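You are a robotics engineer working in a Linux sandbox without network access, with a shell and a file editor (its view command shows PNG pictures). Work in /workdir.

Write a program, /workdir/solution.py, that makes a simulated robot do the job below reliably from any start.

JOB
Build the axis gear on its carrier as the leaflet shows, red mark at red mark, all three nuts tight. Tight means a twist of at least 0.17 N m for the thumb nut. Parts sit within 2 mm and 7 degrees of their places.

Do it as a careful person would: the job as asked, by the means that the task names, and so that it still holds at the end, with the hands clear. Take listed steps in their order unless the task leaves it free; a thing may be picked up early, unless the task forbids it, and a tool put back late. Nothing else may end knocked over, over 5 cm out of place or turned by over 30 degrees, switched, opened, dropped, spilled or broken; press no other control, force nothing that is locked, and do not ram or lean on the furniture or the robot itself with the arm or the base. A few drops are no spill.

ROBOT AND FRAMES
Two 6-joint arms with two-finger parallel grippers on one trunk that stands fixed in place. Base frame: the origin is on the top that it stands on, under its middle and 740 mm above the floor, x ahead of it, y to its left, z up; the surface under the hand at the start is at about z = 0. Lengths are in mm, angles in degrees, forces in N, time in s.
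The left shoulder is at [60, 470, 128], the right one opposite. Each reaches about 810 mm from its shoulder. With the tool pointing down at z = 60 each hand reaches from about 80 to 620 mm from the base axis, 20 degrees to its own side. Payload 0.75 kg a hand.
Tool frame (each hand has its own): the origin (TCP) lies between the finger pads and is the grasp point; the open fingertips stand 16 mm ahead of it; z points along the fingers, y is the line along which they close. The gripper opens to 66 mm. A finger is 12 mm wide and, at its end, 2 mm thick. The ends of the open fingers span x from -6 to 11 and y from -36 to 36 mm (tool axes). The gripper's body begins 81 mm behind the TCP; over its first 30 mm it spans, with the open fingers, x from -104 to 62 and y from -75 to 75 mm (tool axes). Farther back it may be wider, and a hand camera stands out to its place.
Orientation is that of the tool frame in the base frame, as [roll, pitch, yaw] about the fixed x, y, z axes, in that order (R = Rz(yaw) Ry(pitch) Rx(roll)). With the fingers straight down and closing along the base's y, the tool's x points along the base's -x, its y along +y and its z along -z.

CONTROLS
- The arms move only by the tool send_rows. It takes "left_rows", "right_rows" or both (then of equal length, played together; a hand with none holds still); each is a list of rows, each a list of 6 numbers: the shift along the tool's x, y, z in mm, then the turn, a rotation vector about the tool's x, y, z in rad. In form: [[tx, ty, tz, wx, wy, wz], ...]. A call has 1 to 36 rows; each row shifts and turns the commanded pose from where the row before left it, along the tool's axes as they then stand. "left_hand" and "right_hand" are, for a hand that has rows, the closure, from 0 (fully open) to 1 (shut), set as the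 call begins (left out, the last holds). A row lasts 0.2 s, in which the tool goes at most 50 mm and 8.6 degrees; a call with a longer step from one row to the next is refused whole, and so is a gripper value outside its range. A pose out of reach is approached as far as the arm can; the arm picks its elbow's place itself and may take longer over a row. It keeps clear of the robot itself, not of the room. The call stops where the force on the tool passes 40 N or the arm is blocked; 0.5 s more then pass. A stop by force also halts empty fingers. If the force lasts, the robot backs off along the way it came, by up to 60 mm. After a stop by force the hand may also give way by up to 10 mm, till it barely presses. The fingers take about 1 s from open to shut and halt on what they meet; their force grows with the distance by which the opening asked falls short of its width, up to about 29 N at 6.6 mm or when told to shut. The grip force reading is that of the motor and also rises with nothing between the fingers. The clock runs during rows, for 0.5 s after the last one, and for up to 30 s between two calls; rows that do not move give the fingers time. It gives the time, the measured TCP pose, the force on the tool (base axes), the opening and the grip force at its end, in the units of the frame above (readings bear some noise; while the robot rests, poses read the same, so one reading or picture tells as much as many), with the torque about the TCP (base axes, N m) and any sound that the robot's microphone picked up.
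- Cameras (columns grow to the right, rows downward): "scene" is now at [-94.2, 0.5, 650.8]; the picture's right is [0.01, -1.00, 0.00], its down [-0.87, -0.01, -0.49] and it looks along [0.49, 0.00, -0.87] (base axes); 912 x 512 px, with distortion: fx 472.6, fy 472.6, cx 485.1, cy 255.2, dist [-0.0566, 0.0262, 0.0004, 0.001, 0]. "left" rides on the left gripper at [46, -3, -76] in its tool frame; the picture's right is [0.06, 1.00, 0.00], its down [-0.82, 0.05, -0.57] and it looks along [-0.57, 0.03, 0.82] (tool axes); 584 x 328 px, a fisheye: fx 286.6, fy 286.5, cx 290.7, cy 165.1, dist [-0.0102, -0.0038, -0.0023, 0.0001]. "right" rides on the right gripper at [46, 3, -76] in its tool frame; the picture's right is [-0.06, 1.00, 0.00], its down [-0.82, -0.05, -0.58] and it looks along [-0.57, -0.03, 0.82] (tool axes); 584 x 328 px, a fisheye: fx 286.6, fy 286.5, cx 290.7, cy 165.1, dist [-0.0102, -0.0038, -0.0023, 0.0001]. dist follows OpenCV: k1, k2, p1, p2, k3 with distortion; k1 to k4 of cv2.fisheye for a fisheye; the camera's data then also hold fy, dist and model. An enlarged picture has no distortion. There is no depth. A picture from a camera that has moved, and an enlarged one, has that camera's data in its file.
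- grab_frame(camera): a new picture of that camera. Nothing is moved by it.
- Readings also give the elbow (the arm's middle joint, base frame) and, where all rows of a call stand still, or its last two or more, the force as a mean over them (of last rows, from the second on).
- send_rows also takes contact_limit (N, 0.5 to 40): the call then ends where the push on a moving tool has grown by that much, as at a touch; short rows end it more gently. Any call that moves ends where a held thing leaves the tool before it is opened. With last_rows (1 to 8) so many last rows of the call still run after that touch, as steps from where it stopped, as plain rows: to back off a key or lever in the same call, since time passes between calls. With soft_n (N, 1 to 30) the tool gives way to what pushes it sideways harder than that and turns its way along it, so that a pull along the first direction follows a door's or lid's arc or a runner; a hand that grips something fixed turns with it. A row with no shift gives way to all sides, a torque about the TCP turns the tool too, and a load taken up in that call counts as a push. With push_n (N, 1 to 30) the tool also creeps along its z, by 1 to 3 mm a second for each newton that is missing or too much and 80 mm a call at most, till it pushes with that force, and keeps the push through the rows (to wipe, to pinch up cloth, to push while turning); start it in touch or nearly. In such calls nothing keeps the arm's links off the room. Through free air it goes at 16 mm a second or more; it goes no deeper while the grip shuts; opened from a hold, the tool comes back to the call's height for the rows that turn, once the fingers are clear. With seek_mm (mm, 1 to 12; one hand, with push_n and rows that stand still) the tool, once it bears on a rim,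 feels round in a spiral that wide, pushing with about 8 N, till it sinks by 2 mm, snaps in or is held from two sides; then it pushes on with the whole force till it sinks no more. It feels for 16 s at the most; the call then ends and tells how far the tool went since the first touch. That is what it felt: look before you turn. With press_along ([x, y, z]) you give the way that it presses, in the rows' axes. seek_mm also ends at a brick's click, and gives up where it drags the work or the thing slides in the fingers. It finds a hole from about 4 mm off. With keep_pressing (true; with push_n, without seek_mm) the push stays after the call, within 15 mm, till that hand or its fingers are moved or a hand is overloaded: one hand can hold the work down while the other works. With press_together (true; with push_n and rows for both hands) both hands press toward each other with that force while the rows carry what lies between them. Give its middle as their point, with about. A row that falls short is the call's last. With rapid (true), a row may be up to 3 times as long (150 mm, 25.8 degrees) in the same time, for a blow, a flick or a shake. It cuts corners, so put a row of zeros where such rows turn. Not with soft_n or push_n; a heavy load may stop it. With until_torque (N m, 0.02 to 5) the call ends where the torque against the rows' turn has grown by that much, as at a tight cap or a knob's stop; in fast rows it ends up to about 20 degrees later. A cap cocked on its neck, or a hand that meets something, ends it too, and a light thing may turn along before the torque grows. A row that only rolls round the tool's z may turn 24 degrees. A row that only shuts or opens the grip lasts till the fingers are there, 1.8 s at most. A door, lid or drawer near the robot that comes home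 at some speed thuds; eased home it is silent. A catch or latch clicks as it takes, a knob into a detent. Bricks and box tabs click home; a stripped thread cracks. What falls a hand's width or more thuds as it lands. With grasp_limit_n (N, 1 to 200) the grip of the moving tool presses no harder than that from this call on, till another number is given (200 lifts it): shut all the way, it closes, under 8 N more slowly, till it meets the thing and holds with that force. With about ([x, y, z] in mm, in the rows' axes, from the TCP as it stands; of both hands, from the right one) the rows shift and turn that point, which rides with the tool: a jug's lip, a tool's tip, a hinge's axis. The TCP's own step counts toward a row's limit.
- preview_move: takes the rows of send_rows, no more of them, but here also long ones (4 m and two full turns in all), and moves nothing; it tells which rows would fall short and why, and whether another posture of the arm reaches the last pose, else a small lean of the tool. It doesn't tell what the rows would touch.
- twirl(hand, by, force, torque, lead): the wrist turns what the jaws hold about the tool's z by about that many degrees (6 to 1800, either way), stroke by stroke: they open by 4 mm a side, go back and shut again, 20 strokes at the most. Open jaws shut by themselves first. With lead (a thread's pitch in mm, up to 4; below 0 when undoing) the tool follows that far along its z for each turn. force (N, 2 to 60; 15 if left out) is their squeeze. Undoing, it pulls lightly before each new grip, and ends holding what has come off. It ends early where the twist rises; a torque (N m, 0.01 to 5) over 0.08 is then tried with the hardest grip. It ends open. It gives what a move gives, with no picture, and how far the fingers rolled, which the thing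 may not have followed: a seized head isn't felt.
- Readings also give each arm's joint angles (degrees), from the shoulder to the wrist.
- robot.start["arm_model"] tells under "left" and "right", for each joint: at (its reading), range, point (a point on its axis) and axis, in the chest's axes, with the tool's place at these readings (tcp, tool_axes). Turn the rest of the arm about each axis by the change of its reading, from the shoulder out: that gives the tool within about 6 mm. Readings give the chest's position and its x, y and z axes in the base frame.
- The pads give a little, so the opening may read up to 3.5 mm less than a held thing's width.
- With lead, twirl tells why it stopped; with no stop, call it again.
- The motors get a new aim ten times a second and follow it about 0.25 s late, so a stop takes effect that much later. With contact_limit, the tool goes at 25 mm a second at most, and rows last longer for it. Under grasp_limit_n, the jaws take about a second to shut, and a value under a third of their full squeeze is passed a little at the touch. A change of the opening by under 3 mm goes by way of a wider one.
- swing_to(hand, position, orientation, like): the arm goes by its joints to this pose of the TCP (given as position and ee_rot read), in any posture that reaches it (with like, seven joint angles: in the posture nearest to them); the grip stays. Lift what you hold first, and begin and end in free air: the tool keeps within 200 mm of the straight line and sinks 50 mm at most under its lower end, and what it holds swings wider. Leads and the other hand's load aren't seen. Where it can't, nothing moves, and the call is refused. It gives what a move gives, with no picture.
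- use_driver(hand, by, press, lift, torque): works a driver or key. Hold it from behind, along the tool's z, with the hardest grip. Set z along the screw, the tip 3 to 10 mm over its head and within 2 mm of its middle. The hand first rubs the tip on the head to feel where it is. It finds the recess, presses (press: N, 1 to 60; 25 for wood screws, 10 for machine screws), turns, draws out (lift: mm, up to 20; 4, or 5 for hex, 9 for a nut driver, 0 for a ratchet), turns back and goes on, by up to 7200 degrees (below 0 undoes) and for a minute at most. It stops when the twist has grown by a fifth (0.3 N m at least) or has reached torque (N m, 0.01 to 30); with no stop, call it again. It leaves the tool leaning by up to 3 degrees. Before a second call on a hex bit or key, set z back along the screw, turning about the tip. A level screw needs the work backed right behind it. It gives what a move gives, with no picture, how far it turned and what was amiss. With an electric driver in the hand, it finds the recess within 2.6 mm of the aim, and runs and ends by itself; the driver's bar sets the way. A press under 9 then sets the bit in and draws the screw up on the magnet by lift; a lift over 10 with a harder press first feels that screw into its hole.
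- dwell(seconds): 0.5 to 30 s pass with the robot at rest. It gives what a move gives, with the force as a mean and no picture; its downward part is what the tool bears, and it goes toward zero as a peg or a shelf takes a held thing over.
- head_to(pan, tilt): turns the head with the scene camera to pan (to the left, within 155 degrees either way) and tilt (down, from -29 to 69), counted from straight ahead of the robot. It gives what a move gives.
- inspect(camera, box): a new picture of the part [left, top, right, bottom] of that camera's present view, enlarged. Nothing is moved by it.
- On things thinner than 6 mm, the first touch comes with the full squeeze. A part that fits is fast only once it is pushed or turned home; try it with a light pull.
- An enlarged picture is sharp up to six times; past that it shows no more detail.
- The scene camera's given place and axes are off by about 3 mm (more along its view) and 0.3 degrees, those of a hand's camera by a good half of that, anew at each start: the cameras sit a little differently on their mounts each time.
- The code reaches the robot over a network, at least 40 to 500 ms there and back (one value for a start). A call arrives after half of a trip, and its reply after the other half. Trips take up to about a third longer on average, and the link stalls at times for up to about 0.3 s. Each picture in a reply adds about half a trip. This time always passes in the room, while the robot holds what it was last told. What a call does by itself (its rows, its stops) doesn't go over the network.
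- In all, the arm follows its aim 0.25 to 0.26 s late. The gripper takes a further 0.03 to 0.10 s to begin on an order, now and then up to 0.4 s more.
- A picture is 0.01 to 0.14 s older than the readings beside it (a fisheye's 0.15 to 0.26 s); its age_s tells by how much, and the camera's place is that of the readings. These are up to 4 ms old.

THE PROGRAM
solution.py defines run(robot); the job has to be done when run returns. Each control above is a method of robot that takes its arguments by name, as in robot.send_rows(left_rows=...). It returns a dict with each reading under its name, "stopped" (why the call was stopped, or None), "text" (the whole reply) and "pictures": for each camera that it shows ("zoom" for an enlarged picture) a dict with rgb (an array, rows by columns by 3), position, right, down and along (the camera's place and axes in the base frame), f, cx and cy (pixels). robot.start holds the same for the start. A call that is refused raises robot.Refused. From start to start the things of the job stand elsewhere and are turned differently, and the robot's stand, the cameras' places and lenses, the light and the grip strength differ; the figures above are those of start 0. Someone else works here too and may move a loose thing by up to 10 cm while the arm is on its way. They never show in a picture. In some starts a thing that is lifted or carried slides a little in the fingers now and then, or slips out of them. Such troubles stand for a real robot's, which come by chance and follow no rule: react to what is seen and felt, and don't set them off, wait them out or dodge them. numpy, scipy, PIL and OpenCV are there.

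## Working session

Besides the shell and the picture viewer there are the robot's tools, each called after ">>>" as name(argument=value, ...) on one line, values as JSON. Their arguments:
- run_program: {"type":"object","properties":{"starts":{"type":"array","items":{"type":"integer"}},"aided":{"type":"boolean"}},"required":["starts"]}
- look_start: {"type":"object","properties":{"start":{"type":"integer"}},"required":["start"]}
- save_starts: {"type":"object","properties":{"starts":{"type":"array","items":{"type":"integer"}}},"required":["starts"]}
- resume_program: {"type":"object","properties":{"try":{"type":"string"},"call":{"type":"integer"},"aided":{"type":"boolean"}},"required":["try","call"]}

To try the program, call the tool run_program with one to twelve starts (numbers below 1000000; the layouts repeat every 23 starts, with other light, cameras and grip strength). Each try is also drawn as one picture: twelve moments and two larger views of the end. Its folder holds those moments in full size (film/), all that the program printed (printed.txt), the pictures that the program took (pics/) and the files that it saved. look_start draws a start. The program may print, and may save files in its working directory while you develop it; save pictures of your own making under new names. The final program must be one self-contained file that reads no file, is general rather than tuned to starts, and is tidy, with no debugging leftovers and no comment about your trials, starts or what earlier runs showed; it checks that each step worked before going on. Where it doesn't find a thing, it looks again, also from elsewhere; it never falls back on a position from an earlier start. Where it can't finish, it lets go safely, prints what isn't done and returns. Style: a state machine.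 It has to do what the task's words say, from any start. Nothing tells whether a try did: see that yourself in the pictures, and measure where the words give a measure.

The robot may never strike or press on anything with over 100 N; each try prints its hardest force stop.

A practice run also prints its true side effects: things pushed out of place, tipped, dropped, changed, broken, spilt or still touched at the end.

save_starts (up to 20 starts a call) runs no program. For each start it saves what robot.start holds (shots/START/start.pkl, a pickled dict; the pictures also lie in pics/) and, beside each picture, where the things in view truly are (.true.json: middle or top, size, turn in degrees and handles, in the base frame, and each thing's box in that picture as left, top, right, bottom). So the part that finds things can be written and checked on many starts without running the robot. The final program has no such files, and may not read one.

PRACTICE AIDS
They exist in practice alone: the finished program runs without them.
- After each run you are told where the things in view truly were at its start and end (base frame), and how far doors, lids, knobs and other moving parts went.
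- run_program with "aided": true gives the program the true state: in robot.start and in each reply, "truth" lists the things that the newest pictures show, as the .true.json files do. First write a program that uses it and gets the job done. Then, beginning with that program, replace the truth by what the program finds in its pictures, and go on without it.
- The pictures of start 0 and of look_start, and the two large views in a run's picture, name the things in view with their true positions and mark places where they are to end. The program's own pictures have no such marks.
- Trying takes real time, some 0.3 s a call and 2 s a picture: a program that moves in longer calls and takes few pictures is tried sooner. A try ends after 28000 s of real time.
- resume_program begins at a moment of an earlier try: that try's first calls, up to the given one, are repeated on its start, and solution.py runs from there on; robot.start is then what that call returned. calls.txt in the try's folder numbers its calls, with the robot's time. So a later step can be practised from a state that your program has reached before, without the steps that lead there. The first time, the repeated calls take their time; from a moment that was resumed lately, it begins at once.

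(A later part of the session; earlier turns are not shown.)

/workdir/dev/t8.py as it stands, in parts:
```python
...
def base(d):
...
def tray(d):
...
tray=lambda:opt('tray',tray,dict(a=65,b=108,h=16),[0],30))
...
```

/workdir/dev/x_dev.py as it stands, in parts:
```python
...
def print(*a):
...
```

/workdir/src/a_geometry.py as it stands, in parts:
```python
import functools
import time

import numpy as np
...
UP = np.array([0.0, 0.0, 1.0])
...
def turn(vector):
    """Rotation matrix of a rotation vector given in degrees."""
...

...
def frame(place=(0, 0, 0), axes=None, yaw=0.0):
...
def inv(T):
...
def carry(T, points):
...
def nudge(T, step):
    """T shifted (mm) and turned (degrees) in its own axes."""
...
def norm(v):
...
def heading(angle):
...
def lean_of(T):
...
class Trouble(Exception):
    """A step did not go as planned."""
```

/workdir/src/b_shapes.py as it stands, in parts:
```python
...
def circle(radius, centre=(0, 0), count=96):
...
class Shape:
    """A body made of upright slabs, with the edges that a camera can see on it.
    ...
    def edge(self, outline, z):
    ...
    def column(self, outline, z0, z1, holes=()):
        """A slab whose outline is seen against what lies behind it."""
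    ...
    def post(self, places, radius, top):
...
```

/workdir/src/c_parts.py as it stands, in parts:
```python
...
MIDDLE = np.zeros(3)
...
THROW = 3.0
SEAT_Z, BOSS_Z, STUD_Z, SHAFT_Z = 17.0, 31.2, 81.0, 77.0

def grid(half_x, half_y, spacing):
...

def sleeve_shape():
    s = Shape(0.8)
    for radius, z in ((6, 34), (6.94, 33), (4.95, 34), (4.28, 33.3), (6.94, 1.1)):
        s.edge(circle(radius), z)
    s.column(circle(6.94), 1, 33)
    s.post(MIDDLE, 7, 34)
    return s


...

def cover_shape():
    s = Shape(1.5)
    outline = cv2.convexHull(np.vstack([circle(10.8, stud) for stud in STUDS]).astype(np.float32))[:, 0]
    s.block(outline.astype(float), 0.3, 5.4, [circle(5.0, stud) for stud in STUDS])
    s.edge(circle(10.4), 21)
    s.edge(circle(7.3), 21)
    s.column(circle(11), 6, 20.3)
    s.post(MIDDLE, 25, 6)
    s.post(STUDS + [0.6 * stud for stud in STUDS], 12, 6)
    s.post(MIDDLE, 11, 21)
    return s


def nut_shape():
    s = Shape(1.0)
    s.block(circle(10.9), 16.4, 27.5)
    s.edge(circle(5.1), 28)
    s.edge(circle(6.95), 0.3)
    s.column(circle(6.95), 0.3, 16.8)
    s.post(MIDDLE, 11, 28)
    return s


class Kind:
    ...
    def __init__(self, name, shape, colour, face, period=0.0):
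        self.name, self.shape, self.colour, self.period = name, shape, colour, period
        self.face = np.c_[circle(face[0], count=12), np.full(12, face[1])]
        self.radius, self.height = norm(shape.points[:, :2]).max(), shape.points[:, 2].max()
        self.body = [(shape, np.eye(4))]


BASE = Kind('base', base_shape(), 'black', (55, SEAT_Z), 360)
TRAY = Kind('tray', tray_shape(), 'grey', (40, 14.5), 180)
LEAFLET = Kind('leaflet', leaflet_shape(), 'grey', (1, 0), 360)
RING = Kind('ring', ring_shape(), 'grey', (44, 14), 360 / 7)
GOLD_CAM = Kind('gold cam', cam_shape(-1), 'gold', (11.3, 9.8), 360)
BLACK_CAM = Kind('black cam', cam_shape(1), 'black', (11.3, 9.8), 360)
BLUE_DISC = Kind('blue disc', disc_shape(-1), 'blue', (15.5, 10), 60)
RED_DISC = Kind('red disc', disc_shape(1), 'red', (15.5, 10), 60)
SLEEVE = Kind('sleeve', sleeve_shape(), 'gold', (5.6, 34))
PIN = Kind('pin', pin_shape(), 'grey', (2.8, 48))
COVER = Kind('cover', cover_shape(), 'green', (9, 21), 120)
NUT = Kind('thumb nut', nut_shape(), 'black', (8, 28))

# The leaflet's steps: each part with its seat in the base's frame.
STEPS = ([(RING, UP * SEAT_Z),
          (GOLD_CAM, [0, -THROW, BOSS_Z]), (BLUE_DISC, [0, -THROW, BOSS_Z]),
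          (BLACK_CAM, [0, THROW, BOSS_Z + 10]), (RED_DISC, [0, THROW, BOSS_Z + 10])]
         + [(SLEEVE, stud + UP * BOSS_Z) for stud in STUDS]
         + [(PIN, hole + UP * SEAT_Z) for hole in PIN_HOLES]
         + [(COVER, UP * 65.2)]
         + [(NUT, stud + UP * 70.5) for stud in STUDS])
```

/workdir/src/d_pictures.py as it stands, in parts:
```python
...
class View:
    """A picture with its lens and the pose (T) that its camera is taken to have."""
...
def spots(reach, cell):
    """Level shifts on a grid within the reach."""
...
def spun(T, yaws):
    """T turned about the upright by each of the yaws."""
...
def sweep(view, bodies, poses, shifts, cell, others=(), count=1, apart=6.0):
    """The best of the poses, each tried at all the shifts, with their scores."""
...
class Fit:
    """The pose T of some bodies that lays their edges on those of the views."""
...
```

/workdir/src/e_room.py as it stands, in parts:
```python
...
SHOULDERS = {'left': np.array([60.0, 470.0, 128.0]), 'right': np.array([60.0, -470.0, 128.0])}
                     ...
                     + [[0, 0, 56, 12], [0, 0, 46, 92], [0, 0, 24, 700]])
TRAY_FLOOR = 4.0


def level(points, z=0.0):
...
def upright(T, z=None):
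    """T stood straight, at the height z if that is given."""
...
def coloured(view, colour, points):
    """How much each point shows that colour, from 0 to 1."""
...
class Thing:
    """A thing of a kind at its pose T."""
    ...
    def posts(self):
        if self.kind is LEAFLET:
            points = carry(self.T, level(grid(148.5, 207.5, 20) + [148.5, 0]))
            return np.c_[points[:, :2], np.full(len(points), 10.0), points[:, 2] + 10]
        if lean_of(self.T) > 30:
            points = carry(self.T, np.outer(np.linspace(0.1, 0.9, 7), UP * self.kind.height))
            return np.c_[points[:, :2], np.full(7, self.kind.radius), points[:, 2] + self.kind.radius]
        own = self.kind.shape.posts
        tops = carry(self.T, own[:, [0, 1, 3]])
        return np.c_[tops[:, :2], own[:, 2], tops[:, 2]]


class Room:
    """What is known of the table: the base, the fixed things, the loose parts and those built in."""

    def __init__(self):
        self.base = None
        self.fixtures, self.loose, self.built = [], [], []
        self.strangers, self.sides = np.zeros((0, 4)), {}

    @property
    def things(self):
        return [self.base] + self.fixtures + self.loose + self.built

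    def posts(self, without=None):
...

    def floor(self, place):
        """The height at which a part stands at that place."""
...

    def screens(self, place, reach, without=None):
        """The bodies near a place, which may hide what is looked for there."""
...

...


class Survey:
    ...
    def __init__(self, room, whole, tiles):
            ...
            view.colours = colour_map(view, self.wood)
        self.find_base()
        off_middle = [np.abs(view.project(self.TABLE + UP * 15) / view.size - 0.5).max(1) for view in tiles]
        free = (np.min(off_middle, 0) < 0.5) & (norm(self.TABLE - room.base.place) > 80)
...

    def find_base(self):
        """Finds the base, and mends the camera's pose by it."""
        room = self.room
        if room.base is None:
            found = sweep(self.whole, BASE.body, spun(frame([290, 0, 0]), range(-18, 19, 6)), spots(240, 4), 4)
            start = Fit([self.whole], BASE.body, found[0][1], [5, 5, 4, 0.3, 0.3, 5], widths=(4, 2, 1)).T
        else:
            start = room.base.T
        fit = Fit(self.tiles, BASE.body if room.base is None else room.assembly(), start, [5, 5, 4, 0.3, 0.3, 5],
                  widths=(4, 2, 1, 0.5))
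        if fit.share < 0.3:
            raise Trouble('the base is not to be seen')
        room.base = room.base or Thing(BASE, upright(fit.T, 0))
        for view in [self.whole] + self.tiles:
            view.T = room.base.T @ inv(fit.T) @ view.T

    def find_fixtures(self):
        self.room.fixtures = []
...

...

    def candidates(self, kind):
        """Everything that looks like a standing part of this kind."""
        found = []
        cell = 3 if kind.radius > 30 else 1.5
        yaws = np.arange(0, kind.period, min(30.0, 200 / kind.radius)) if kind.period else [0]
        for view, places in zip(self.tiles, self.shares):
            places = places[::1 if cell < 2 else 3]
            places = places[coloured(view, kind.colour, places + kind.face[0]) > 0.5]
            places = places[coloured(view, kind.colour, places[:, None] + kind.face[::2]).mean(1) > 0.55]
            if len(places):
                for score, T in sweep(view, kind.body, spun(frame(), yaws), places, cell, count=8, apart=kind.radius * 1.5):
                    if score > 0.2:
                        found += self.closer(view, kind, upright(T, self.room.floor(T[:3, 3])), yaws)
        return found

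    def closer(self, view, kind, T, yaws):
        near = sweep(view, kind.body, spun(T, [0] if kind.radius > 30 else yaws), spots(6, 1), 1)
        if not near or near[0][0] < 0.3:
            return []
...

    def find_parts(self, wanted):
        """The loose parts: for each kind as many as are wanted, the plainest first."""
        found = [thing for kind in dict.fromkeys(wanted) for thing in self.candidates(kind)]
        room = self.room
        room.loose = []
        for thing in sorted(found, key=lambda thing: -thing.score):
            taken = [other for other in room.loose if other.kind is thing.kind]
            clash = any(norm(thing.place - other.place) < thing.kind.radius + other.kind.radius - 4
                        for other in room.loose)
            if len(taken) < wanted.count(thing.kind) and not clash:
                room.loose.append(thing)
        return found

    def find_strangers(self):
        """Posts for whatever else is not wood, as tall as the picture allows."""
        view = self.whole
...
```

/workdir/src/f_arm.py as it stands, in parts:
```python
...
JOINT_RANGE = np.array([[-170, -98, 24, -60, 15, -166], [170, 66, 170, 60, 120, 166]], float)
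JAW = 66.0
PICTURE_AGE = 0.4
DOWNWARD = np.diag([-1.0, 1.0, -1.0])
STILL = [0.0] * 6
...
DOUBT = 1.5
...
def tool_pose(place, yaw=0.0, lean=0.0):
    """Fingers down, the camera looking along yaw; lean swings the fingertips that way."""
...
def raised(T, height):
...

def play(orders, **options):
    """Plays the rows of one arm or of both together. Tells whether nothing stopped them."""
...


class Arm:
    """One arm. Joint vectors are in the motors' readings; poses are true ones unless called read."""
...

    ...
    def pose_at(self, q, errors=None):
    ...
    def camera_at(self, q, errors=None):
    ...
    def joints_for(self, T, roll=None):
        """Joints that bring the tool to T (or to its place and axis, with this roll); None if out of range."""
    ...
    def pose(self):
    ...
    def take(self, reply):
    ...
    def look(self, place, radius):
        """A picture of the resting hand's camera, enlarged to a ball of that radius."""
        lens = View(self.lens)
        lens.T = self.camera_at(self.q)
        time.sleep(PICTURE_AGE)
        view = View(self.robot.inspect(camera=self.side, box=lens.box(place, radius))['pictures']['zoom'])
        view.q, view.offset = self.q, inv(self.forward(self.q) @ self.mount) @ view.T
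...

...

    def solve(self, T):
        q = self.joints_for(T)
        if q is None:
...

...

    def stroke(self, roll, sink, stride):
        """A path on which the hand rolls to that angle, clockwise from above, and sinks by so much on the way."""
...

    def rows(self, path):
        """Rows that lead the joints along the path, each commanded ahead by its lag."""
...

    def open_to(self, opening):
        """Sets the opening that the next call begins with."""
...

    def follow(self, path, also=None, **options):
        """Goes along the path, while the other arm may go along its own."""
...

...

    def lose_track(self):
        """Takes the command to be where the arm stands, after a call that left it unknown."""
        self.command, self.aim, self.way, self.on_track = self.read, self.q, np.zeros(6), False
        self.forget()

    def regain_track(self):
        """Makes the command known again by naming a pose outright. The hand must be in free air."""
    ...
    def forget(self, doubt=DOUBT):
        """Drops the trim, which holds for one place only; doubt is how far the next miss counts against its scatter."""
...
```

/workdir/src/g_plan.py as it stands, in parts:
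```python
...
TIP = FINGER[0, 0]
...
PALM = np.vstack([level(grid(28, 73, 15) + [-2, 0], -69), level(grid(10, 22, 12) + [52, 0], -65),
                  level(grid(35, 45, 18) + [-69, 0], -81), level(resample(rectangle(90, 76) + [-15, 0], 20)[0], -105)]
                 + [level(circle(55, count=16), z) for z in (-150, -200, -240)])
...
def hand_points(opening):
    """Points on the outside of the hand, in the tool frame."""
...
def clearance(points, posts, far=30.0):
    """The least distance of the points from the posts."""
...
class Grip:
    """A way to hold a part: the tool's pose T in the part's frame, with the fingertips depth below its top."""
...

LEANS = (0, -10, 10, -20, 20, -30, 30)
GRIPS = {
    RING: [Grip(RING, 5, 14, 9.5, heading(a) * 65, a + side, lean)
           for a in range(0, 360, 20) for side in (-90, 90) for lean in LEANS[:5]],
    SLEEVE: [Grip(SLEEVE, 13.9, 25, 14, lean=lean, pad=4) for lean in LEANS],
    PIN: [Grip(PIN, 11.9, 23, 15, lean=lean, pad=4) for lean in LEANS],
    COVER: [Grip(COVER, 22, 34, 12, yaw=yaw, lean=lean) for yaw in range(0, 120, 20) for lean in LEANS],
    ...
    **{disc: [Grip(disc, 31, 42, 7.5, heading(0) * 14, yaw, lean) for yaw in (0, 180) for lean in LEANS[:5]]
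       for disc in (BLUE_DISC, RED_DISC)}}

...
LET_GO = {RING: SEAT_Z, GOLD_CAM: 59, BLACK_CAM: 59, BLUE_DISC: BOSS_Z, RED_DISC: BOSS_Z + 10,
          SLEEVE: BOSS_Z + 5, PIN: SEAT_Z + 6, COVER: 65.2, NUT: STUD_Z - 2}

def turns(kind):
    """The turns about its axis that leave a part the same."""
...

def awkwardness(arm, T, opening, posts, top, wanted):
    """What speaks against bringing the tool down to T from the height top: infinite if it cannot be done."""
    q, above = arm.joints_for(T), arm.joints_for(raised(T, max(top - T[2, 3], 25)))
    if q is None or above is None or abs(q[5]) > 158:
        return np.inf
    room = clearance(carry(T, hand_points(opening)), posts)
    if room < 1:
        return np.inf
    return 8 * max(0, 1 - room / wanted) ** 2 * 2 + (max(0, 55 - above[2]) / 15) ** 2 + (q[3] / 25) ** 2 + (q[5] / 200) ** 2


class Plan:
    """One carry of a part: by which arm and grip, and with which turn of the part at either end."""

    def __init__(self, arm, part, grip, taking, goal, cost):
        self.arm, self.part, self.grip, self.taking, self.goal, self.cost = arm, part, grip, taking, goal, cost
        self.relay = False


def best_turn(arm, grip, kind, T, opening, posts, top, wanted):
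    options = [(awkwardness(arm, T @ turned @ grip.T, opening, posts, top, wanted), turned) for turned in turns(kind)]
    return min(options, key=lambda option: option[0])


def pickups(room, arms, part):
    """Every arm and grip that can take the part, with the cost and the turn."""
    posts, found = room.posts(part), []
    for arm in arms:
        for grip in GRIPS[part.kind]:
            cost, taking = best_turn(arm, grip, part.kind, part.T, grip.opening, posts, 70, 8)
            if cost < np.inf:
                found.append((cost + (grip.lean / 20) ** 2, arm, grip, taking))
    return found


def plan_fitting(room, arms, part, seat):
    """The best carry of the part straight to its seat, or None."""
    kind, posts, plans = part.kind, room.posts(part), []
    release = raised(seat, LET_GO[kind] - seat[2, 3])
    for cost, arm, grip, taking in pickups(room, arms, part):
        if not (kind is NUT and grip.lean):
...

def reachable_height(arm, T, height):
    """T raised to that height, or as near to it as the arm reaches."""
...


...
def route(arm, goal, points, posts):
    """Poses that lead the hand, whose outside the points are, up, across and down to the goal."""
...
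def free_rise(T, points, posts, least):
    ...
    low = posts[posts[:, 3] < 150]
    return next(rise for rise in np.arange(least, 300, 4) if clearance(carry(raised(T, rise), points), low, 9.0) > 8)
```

View /tmp/a.png

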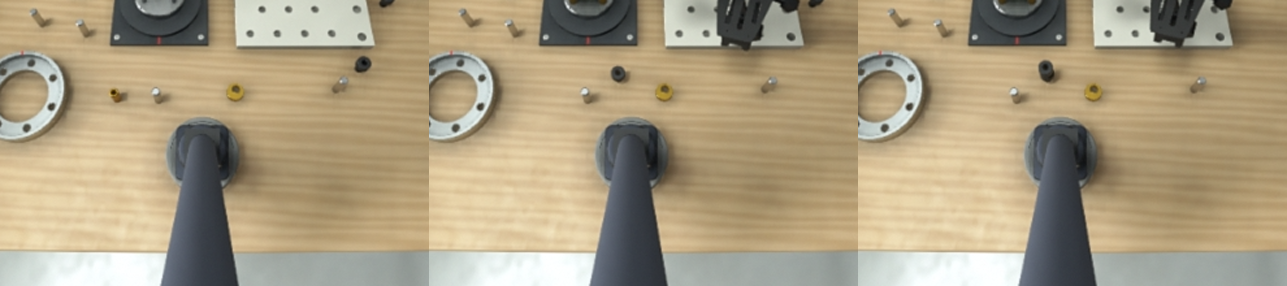

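```bash
cd /workdir
python - <<'E'
def sub(f,a,b):
    s=open(f).read(); assert s.count(a)==1,(f,a,s.count(a)); open(f,'w').write(s.replace(a,b))
def between(f,a,b,new):
    s=open(f).read(); i=s.index(a); j=s.index(b,i) if b else len(s); open(f,'w').write(s[:i]+new+s[j:])
sub('src/a_geometry.py','import time\n','')
open('src/b_shapes.py','a').write('''

class Tipped:
    """A round shape that is put in another pose."""

    def __init__(self, shape, pose):
        self.shape, self.pose, self.points = shape, pose, carry(pose, shape.points)
        radius, length = shape.posts[0, 2:]
        axis = carry(pose, np.outer(np.linspace(0.15, 0.85, 6), UP * length))
        self.posts = np.c_[axis[:, :2], np.tile([radius, self.points[:, 2].max()], (6, 1))]

    def edges(self, eye):
        points, tangents = self.shape.edges(carry(inv(self.pose), eye))
        return carry(self.pose, points), tangents @ self.pose[:3, :3].T

    def hides(self, points, eye):
        back = inv(self.pose)
        return self.shape.hides(carry(back, points), carry(back, eye))
''')
f='src/c_parts.py'
between(f,'def sleeve_shape','def cover_shape','''def rod_shape(radius, length, chamfer, bore=(), lying=False):
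    s = Shape(0.8)
    end = [(radius, chamfer), (radius - chamfer, 0), *bore]
    for r, inward in end:
        s.edge(circle(r), length - inward)
    for r, inward in end if lying else end[:1]:
        s.edge(circle(r), inward + 0.1)
    s.column(circle(radius), chamfer, length - chamfer)
    s.post(MIDDLE, radius, length)
    return s


def sleeve_shape(lying=False):
    return rod_shape(6.94, 34, 1.0, [(4.95, 0), (4.28, 0.7)], lying)


def pin_shape(lying=False):
    return rod_shape(5.94, 48, 1.5, [], lying)


''')
sub(f,"    s.edge(circle(6.95), 0.3)\n","    s.edge(circle(6.95), 0.3)\n    s.edge(circle(5.0), 0.3)\n")
sub(f,'''        self.body = [(shape, np.eye(4))]
''','''        self.body = [(shape, np.eye(4))]
        self.part, self.righted, self.pose = self, self, np.eye(4)


class Fallen(Kind):
    """A part that lies on its side or stands on its head; one carry can bring it to the state righted."""

    def __init__(self, state, righted, shape, pose, face, period):
        part = righted.part
        super().__init__(f'{state} {part.name}', Tipped(shape, pose), part.colour, face, period)
        self.part, self.righted, self.pose = part, righted, pose


def on_its_side(kind):
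    return frame([-kind.height / 2, 0, kind.radius], turn([0, 90, 0]))
''')
sub(f,'''
# The leaflet's steps''','''LYING_SLEEVE = Fallen('lying', SLEEVE, sleeve_shape(True), on_its_side(SLEEVE), (3, 13), 180)
LYING_PIN = Fallen('lying', PIN, pin_shape(True), on_its_side(PIN), (2, 11), 180)
LYING_NUT = Fallen('lying', NUT, NUT.shape, on_its_side(NUT), (3, 17), 360)
INVERTED_NUT = Fallen('inverted', LYING_NUT, NUT.shape, frame(UP * NUT.height, turn([0, 180, 0])), (8, 12), 0)
FALLEN = [LYING_SLEEVE, LYING_PIN, LYING_NUT, INVERTED_NUT]

# The leaflet's steps''')
sub(f,"[(COVER, UP * 65.2)]","[(COVER, UP * COVER_Z)]"); sub(f,"stud + UP * 70.5","stud + UP * NUT_Z")
sub(f,"SEAT_Z, BOSS_Z, STUD_Z, SHAFT_Z = 17.0, 31.2, 81.0, 77.0","SEAT_Z, BOSS_Z, COVER_Z, NUT_Z, SHAFT_Z, STUD_Z = 17.0, 31.2, 65.7, 71.3, 77.0, 81.0")

f='src/e_room.py'
between(f,"        if lean_of(self.T) > 30:","        own = self","")
sub(f,"TRAY_FLOOR = 4.0\n","TRAY_HOLES_Z = 4.0\n")
sub(f,'''        self.base = None
''','''        self.base = self.camera_error = None
''')
sub(f,'''        self.strangers, self.sides = np.zeros((0, 4)), {}
''','''        self.strangers, self.sides = np.zeros((0, 4)), {}
        self.mirages, self.mishaps = [], []
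''')
sub(f,'''    """What is known of the table: the base, the fixed things, the loose parts and those built in."""''','''    """What is known of the table: the base, the fixed things, the loose parts and those built in.

    Mirages are parts that a close look did not bear out; mishaps are the arms and grips that have just failed.
    """''')
between(f,"    def floor(self","    def screens",'''    def floor(self, kind, place):
        """The height at which a part rests at that place."""
        trays = [thing for thing in self.fixtures if thing.kind is TRAY]
        on_tray = any((np.abs(carry(inv(tray.T), place)[:2]) < [63, 108]).all() for tray in trays)
        return on_tray * (TRAY_HOLES_Z if kind in (PIN, SLEEVE, NUT) else TRAY.height)

''')
sub(f,'''        self.find_base()
''','''        if room.base is None:
            self.find_base()
        for view in [whole] + tiles:
            view.T = inv(room.camera_error) @ view.T
''')
between(f,"    def find_base(self)","    def find_fixtures",'''    def find_base(self):
        """Finds the base, and by it how far the camera's given pose is off."""
        found = sweep(self.whole, BASE.body, spun(frame([290, 0, 0]), range(-18, 19, 6)), spots(240, 4), 4, count=3, apart=30)
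        spread = [5, 5, 4, 0.3, 0.3, 5]
        for _, start in found:
            rough = Fit([self.whole], BASE.body, start, spread, widths=(4, 2, 1))
            fit = Fit(self.tiles, BASE.body, rough.T, spread, widths=(4, 2, 1, 0.5))
            if fit.share > 0.3:
                self.room.base = Thing(BASE, upright(fit.T, 0))
                self.room.camera_error = fit.T @ inv(self.room.base.T)
                return
        raise Trouble('the base is not to be seen')

''')
between(f,"    def candidates(self","    def closer",'''    def candidates(self, kind):
        """Everything that looks like a part of this kind."""
        found = []
        cell = 3 if kind.radius > 15 else 1.5
        yaws = np.arange(0, kind.period, min(30.0, (200 if kind.radius > 30 else 300) / kind.radius)) if kind.period else [0]
        for view, places in zip(self.tiles, self.shares):
            places = places[::1 if cell < 2 else 3]
            places = places[coloured(view, kind.colour, places + kind.face[0]) > 0.5]
            places = places[coloured(view, kind.colour, places[:, None] + kind.face[::2]).mean(1) > 0.55]
            if len(places):
                for score, T in sweep(view, kind.body, spun(frame(), yaws), places, cell, count=8, apart=kind.radius * 1.5):
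                    if score > 0.2:
                        found += self.closer(view, kind, upright(T, self.room.floor(kind, T[:3, 3])), yaws)
        return found

''')
sub(f,"spots(6, 1), 1)\n        if not near","spots(6 + round(T[2, 3] / 2), 1), 1)\n        if not near")
between(f,"    def find_parts(self","    def find_strangers",'''    def find_parts(self, wanted):
        """The loose parts: as many of each sort as are wanted, the plainest first."""
        room = self.room
        kinds = [kind for kind in [*dict.fromkeys(wanted), *FALLEN] if kind.part in wanted]
        found = [thing for kind in kinds for thing in self.candidates(kind)]
        for thing in found:
            thing.score -= 0.05 * (thing.kind in FALLEN) + 0.2 * sum(map(thing.matches, room.mirages))
        room.loose = [thing for thing in room.loose if room.on_base(thing)]
        for thing in sorted(found, key=lambda thing: -thing.score):
            taken = [other for other in room.loose if other.kind.part is thing.kind.part]
            if len(taken) < wanted.count(thing.kind.part) and thing.score > 0.3 and not any(map(thing.clashes, room.loose)):
                room.loose.append(thing)
        return found

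''')
sub(f,'''        return np.c_[tops[:, :2], own[:, 2], tops[:, 2]]
''','''        return np.c_[tops[:, :2], own[:, 2], tops[:, 2]]

    def matches(self, other):
        return other.kind is self.kind and norm(other.place - self.place) < 5

    def clashes(self, other):
        a, b = self.posts, other.posts
        return (norm(a[:, None, :2] - b[:, :2]) < a[:, 2:3] + b[:, 2] - 4).any()
''')
sub(f,'''    def screens(self''','''    def on_base(self, thing):
        return (np.abs(carry(inv(self.base.T), thing.place)[:2]) < 80).all()

    def screens(self''')

f='src/f_arm.py'
sub(f,"PICTURE_AGE = 0.4\n","")
sub(f,'''        lens = View(self.lens)
        lens.T = self.camera_at(self.q)
        time.sleep(PICTURE_AGE)
''','''        self.take(self.robot.dwell(seconds=0.5))
        lens = View(self.lens)
        lens.T = self.camera_at(self.q)
''')
sub(f,'"""A picture of the resting hand\'s camera, enlarged to a ball of that radius."""','"""A picture of the hand camera once the arm is at rest, enlarged to a ball of that radius."""')
between(f,"def play(orders","class Arm","")
between(f,"    def follow(self","    def lose_track",'''    def play(self, rows, **options):
        """Plays the rows. Tells whether nothing stopped them."""
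        for first in range(0, len(rows), 36):
            orders = {self.side + '_rows': rows[first:first + 36], self.side + '_hand': self.closure}
            self.take(self.robot.send_rows(**orders, **options))
            if self.reply['stopped'] or 'out of reach' in self.reply['text']:
                self.lose_track()
                return False
        return True

    def follow(self, path, **options):
        self.parked = False
        rows = self.rows(path)
        long = any(norm(np.array(row[:3])) > 49 or norm(np.array(row[3:])) > 0.147 for row in rows)
        return self.play(rows, rapid=bool(long), **options)

    def go(self, path):
        if not self.follow(path):
            raise Trouble(f'the {self.side} arm was stopped: {self.reply["stopped"]}')

    def grip(self, opening):
        self.open_to(opening)
        self.play([STILL])

''')
sub(f,"self.command, self.aim, self.way, self.on_track = self.read, self.q, np.zeros(6), False","self.command, self.way, self.on_track, self.parked = self.read, np.zeros(6), False, False\n        self.aim = np.clip(self.q, JOINT_RANGE[0] + 1, JOINT_RANGE[1] - 1)")
between(f,"    def stroke(self","    def rows",'''    def stroke(self, T, roll, stride, hop=0.0):
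        """A path on which the hand rolls to that angle, clockwise from above, as it goes to T, hopping if told to."""
        count = int(abs(self.sign * roll - self.aim[5]) / stride) + 1
        start, path = self.pose_at(self.aim), []
        for k in np.arange(1, count + 1) / count:
            place = start[:3, 3] * (1 - k) + T[:3, 3] * k + UP * hop * min(1, 4 * k, 4 * (1 - k))
            path.append(self.solve(frame(place, T[:3, :3]), self.aim[5] * (1 - k) + self.sign * roll * k))
        return path

''')
sub(f,'''    def solve(self, T):
        q = self.joints_for(T)''','''    def solve(self, T, roll=None):
        q = self.joints_for(T, roll)''')

f='src/g_plan.py'
sub(f,'''       for disc in (BLUE_DISC, RED_DISC)}}''','''       for disc in (BLUE_DISC, RED_DISC)},
    **{kind: [Grip(kind, width, width + 13, depth, heading(0) * along, 180 * (lean > 0), lean) for lean in STEEP_LEANS]
       for kind, width, depth, along in ((LYING_SLEEVE, 13.9, 12, 6), (LYING_PIN, 11.9, 10.5, 9), (LYING_NUT, 21.8, 18, 8))},
    INVERTED_NUT: [Grip(INVERTED_NUT, 13.9, 30, 13, lean=lean) for lean in STEEP_LEANS]}''')
sub(f,"LEANS = (0, -10, 10, -20, 20, -30, 30)\n","LEANS = (0, -10, 10, -20, 20, -30, 30)\nSTEEP_LEANS = (-25, -33, -41, 42, 50)\n")
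sub(f,"COVER: 65.2, NUT: STUD_Z - 2}","COVER: COVER_Z, NUT: STUD_Z - 4}")
between(f,"def awkwardness(","def reachable_height",'''def awkwardness(arm, T, opening, posts, top, wanted):
    """What speaks against bringing the tool down to T from the height top: infinite if it cannot be done."""
    if abs(T[2, 1]) > 0.2 or T[2, 2] > -0.3:
        return np.inf
    q, above = arm.joints_for(T), arm.joints_for(raised(T, max(top - T[2, 3], 25)))
    if q is None or above is None or abs(q[5]) > 158:
        return np.inf
    room = min(clearance(carry(T, hand_points(opening)), posts), carry(T, PALM)[:, 2].min() - 4)
    if room < 1:
        return np.inf
    return 16 * max(0, 1 - room / wanted) ** 2 + (max(0, 55 - above[2]) / 15) ** 2 + (q[3] / 25) ** 2 + (q[5] / 200) ** 2


class Plan:
    """One carry of a part: by which arm and grip, with which turn of it, and to which pose.

    A relay ends on the table, where the part is then the thing rest.
    """

    def __init__(self, arm, part, grip, taking, goal, cost, rest=None):
        self.arm, self.part, self.grip, self.taking = arm, part, grip, taking
        self.goal, self.cost, self.rest = goal, cost, rest


def best_pose(arm, grip, poses, opening, posts, top, wanted):
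    """The least awkward of the part's poses for that grip, with its cost."""
    return min(((awkwardness(arm, T @ grip.T, opening, posts, top, wanted), T) for T in poses), key=lambda option: option[0])


def pickups(room, arms, part):
    """Every arm and grip that can take the part, with the cost and the turn, the cheapest first."""
    posts, found = room.posts(part), []
    poses = [part.T @ turned for turned in turns(part.kind)]
    for arm in arms:
        for grip in GRIPS[part.kind]:
            cost, T = best_pose(arm, grip, poses, grip.opening, posts, part.place[2] + 70, 8)
            if cost < np.inf:
                cost += (grip.lean / 20) ** 2 + 4 * room.mishaps.count((arm, grip))
                found.append((cost, arm, grip, inv(part.T) @ T))
    return sorted(found, key=lambda way: way[0])


def plan_fitting(room, part, seat, ways):
    """The best carry of the part straight to its seat, or None."""
    kind, posts, plans = part.kind, room.posts(part), []
    if kind in FALLEN:
        return None
    poses = [raised(seat, LET_GO[kind] - seat[2, 3]) @ turned for turned in turns(kind)]
    for cost, arm, grip, taking in ways:
        if not (kind is NUT and grip.lean):
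            more, T = best_pose(arm, grip, poses, grip.width + 5, posts, 105 + grip.T[2, 3], 5)
            reach = norm(seat[:2, 3] - arm.shoulder[:2])
            more += (grip.lean / 15) ** 2 + (reach / 400) ** 2 + (kind is NUT) * (max(0, reach - 530) / 8) ** 2
            plans.append(Plan(arm, part, grip, taking, raised(T, seat[2, 3] - T[2, 3]), cost + more))
    return min((plan for plan in plans if plan.cost < np.inf), key=lambda plan: plan.cost, default=None)


def plan_relay(room, arms, part, seat, ways):
    """The best carry of the part to a free spot, upright or nearer to it, from where the work can go on; or None."""
    kind, righted, posts = part.kind, part.kind.righted, room.posts(part)
    fitter = min(arms, key=lambda arm: norm(seat[:3, 3] - arm.shoulder))
    places = level(grid(150, 330, 20) + [270, 0])
    free = np.array([(norm(posts[:, :2] - place[:2]) - posts[:, 2]).min() for place in places]) - righted.radius
    plans = []
    for cost, arm, grip, taking in ways[:6]:
        strain = sum((np.maximum(norm(places - other.shoulder) - 430, 0) / 60) ** 2 for other in (arm, fitter))
        merit = strain + (np.maximum(45 - free, 0) / 12) ** 2 + np.where(free < 12, np.inf, 0)
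        for _ in range(8 if kind in FALLEN else 3):
            k = merit.argmin()
            for yaw in range(0, 360 if righted is RING else int(righted.period), 45) or [0]:
                rest = Thing(righted, frame(places[k], yaw=yaw))
                poses = [rest.T @ righted.pose @ turned @ inv(kind.pose) for turned in turns(kind.part)]
                more, T = best_pose(arm, grip, poses, grip.opening, posts, 70, 8)
                plans.append(Plan(arm, part, grip, taking, T, cost + more + merit[k], rest))
            merit[norm(places - places[k]) < 50] = np.inf
    done = []
    for plan in sorted((plan for plan in plans if plan.cost < np.inf), key=lambda plan: plan.cost)[:12]:
        with room.moved(part, plan.rest):
            onward = pickups(room, arms, plan.rest)
            fitting = plan_fitting(room, plan.rest, seat, onward)
        if fitting or (onward and kind in FALLEN):
            plan.cost += 4 + (fitting.cost if fitting else onward[0][0] + 20)
            done.append(plan)
        if len(done) == 3:
            break
    return min(done, key=lambda plan: plan.cost, default=None)


''')
sub(f,"for rise in np.arange(least, 300, 4) if clearance(carry(raised(T, rise), points), low, 9.0) > 8)","for rise in np.arange(least, least + 300, 4) if clearance(carry(raised(T, rise), points), low, 9.0) > 8)")
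sub('src/a_geometry.py','import functools\n','import contextlib\nimport functools\n')
sub('src/e_room.py','''    def on_base(self''','''    @contextlib.contextmanager
    def moved(self, part, thing):
        """The room as it would be with that thing in the part's stead."""
        loose = self.loose
        self.loose = [thing if other is part else other for other in loose]
        yield
        self.loose = loose

    def on_base(self''')
E
cat > src/h_job.py <<'E'
# ---------------------------------------------------------------- the job

LEAD, STROKE, TWIST = 1.25, 155.0, 0.25
NUT_GRIP_Z = NUT_Z + NUT.height - 8.5 + TIP


def viewpoint(place, distance, yaw, lean):
    """A tool pose from which the hand camera looks at the place."""
    return nudge(tool_pose(place, yaw, lean), [0.5 * distance, 0, -0.866 * distance, 0, 0, 0])


def parking(arm):
    return tool_pose(arm.shoulder + heading(5 * arm.sign) * 300 + UP * 85, 5 * arm.sign)


class Job:
    """The state machine. Each state is a method that returns the next one.

    While a part is in the hand, held is its pose in the tool frame. Seen is the base's pose as the arm at work sees it.
    """

    def __init__(self, robot):
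        self.robot, self.room = robot, Room()
        self.arms = [Arm(robot, side) for side in SHOULDERS]
        self.steps = list(STEPS)
        self.plan = self.held = self.seen = None
        self.at_seat = self.tight = False
        self.troubles, self.rise = 0, 0.0

    def run(self, state):
        while state:
            try:
                state = state()
            except (Trouble, self.robot.Refused) as trouble:
                print('trouble:', trouble)
                self.troubles += 1
                state = self.recover if self.troubles < 12 else self.give_up

    @property
    def arm(self):
        return self.plan.arm

    @property
    def kind(self):
        return self.plan.part.kind

    # moving

    def outside(self, arm):
        """Points on the hand and on what it holds."""
        points = hand_points(round(max(arm.width, JAW * (1 - arm.closure)) + 2))
        if self.held is None or arm is not self.arm:
            return points
        part = self.kind.shape.points
        return np.vstack([points, carry(self.held, part[::len(part) // 150 + 1])])

    def travel(self, arm, goal):
        """Takes the hand up, across and down to the goal, after the other one has left."""
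        self.park(but=arm)
        loaded = self.held is not None and arm is self.arm
        poses = route(arm, goal, self.outside(arm), self.room.posts(self.plan.part if loaded else None))
        heavy = loaded and self.kind is RING
        start = arm.pose_at(arm.aim)
        short = poses[0][2, 3] - start[2, 3]
        off = [arm.solve(raised(start, height)) for height in (4, 12) if height < short]
        if not arm.on_track:
            arm.go(arm.path(poses[:1], 12.0))
            arm.regain_track()
            off = []
        arm.forget(20.0 if heavy else DOUBT)
        arm.go(off + arm.path(poses, 35.0 if heavy else 50.0 if loaded else 70.0, *off[-1:]))

    def park(self, but=None):
        for arm in self.arms:
            if arm is not but and not arm.parked:
                others = [other for other in self.arms if not other.parked]
                for other in others:
                    other.parked = True
                try:
                    self.travel(arm, parking(arm))
                finally:
                    for other in others:
                        other.parked = False
                arm.parked = True
E
echo
```

```text
(no output)
```

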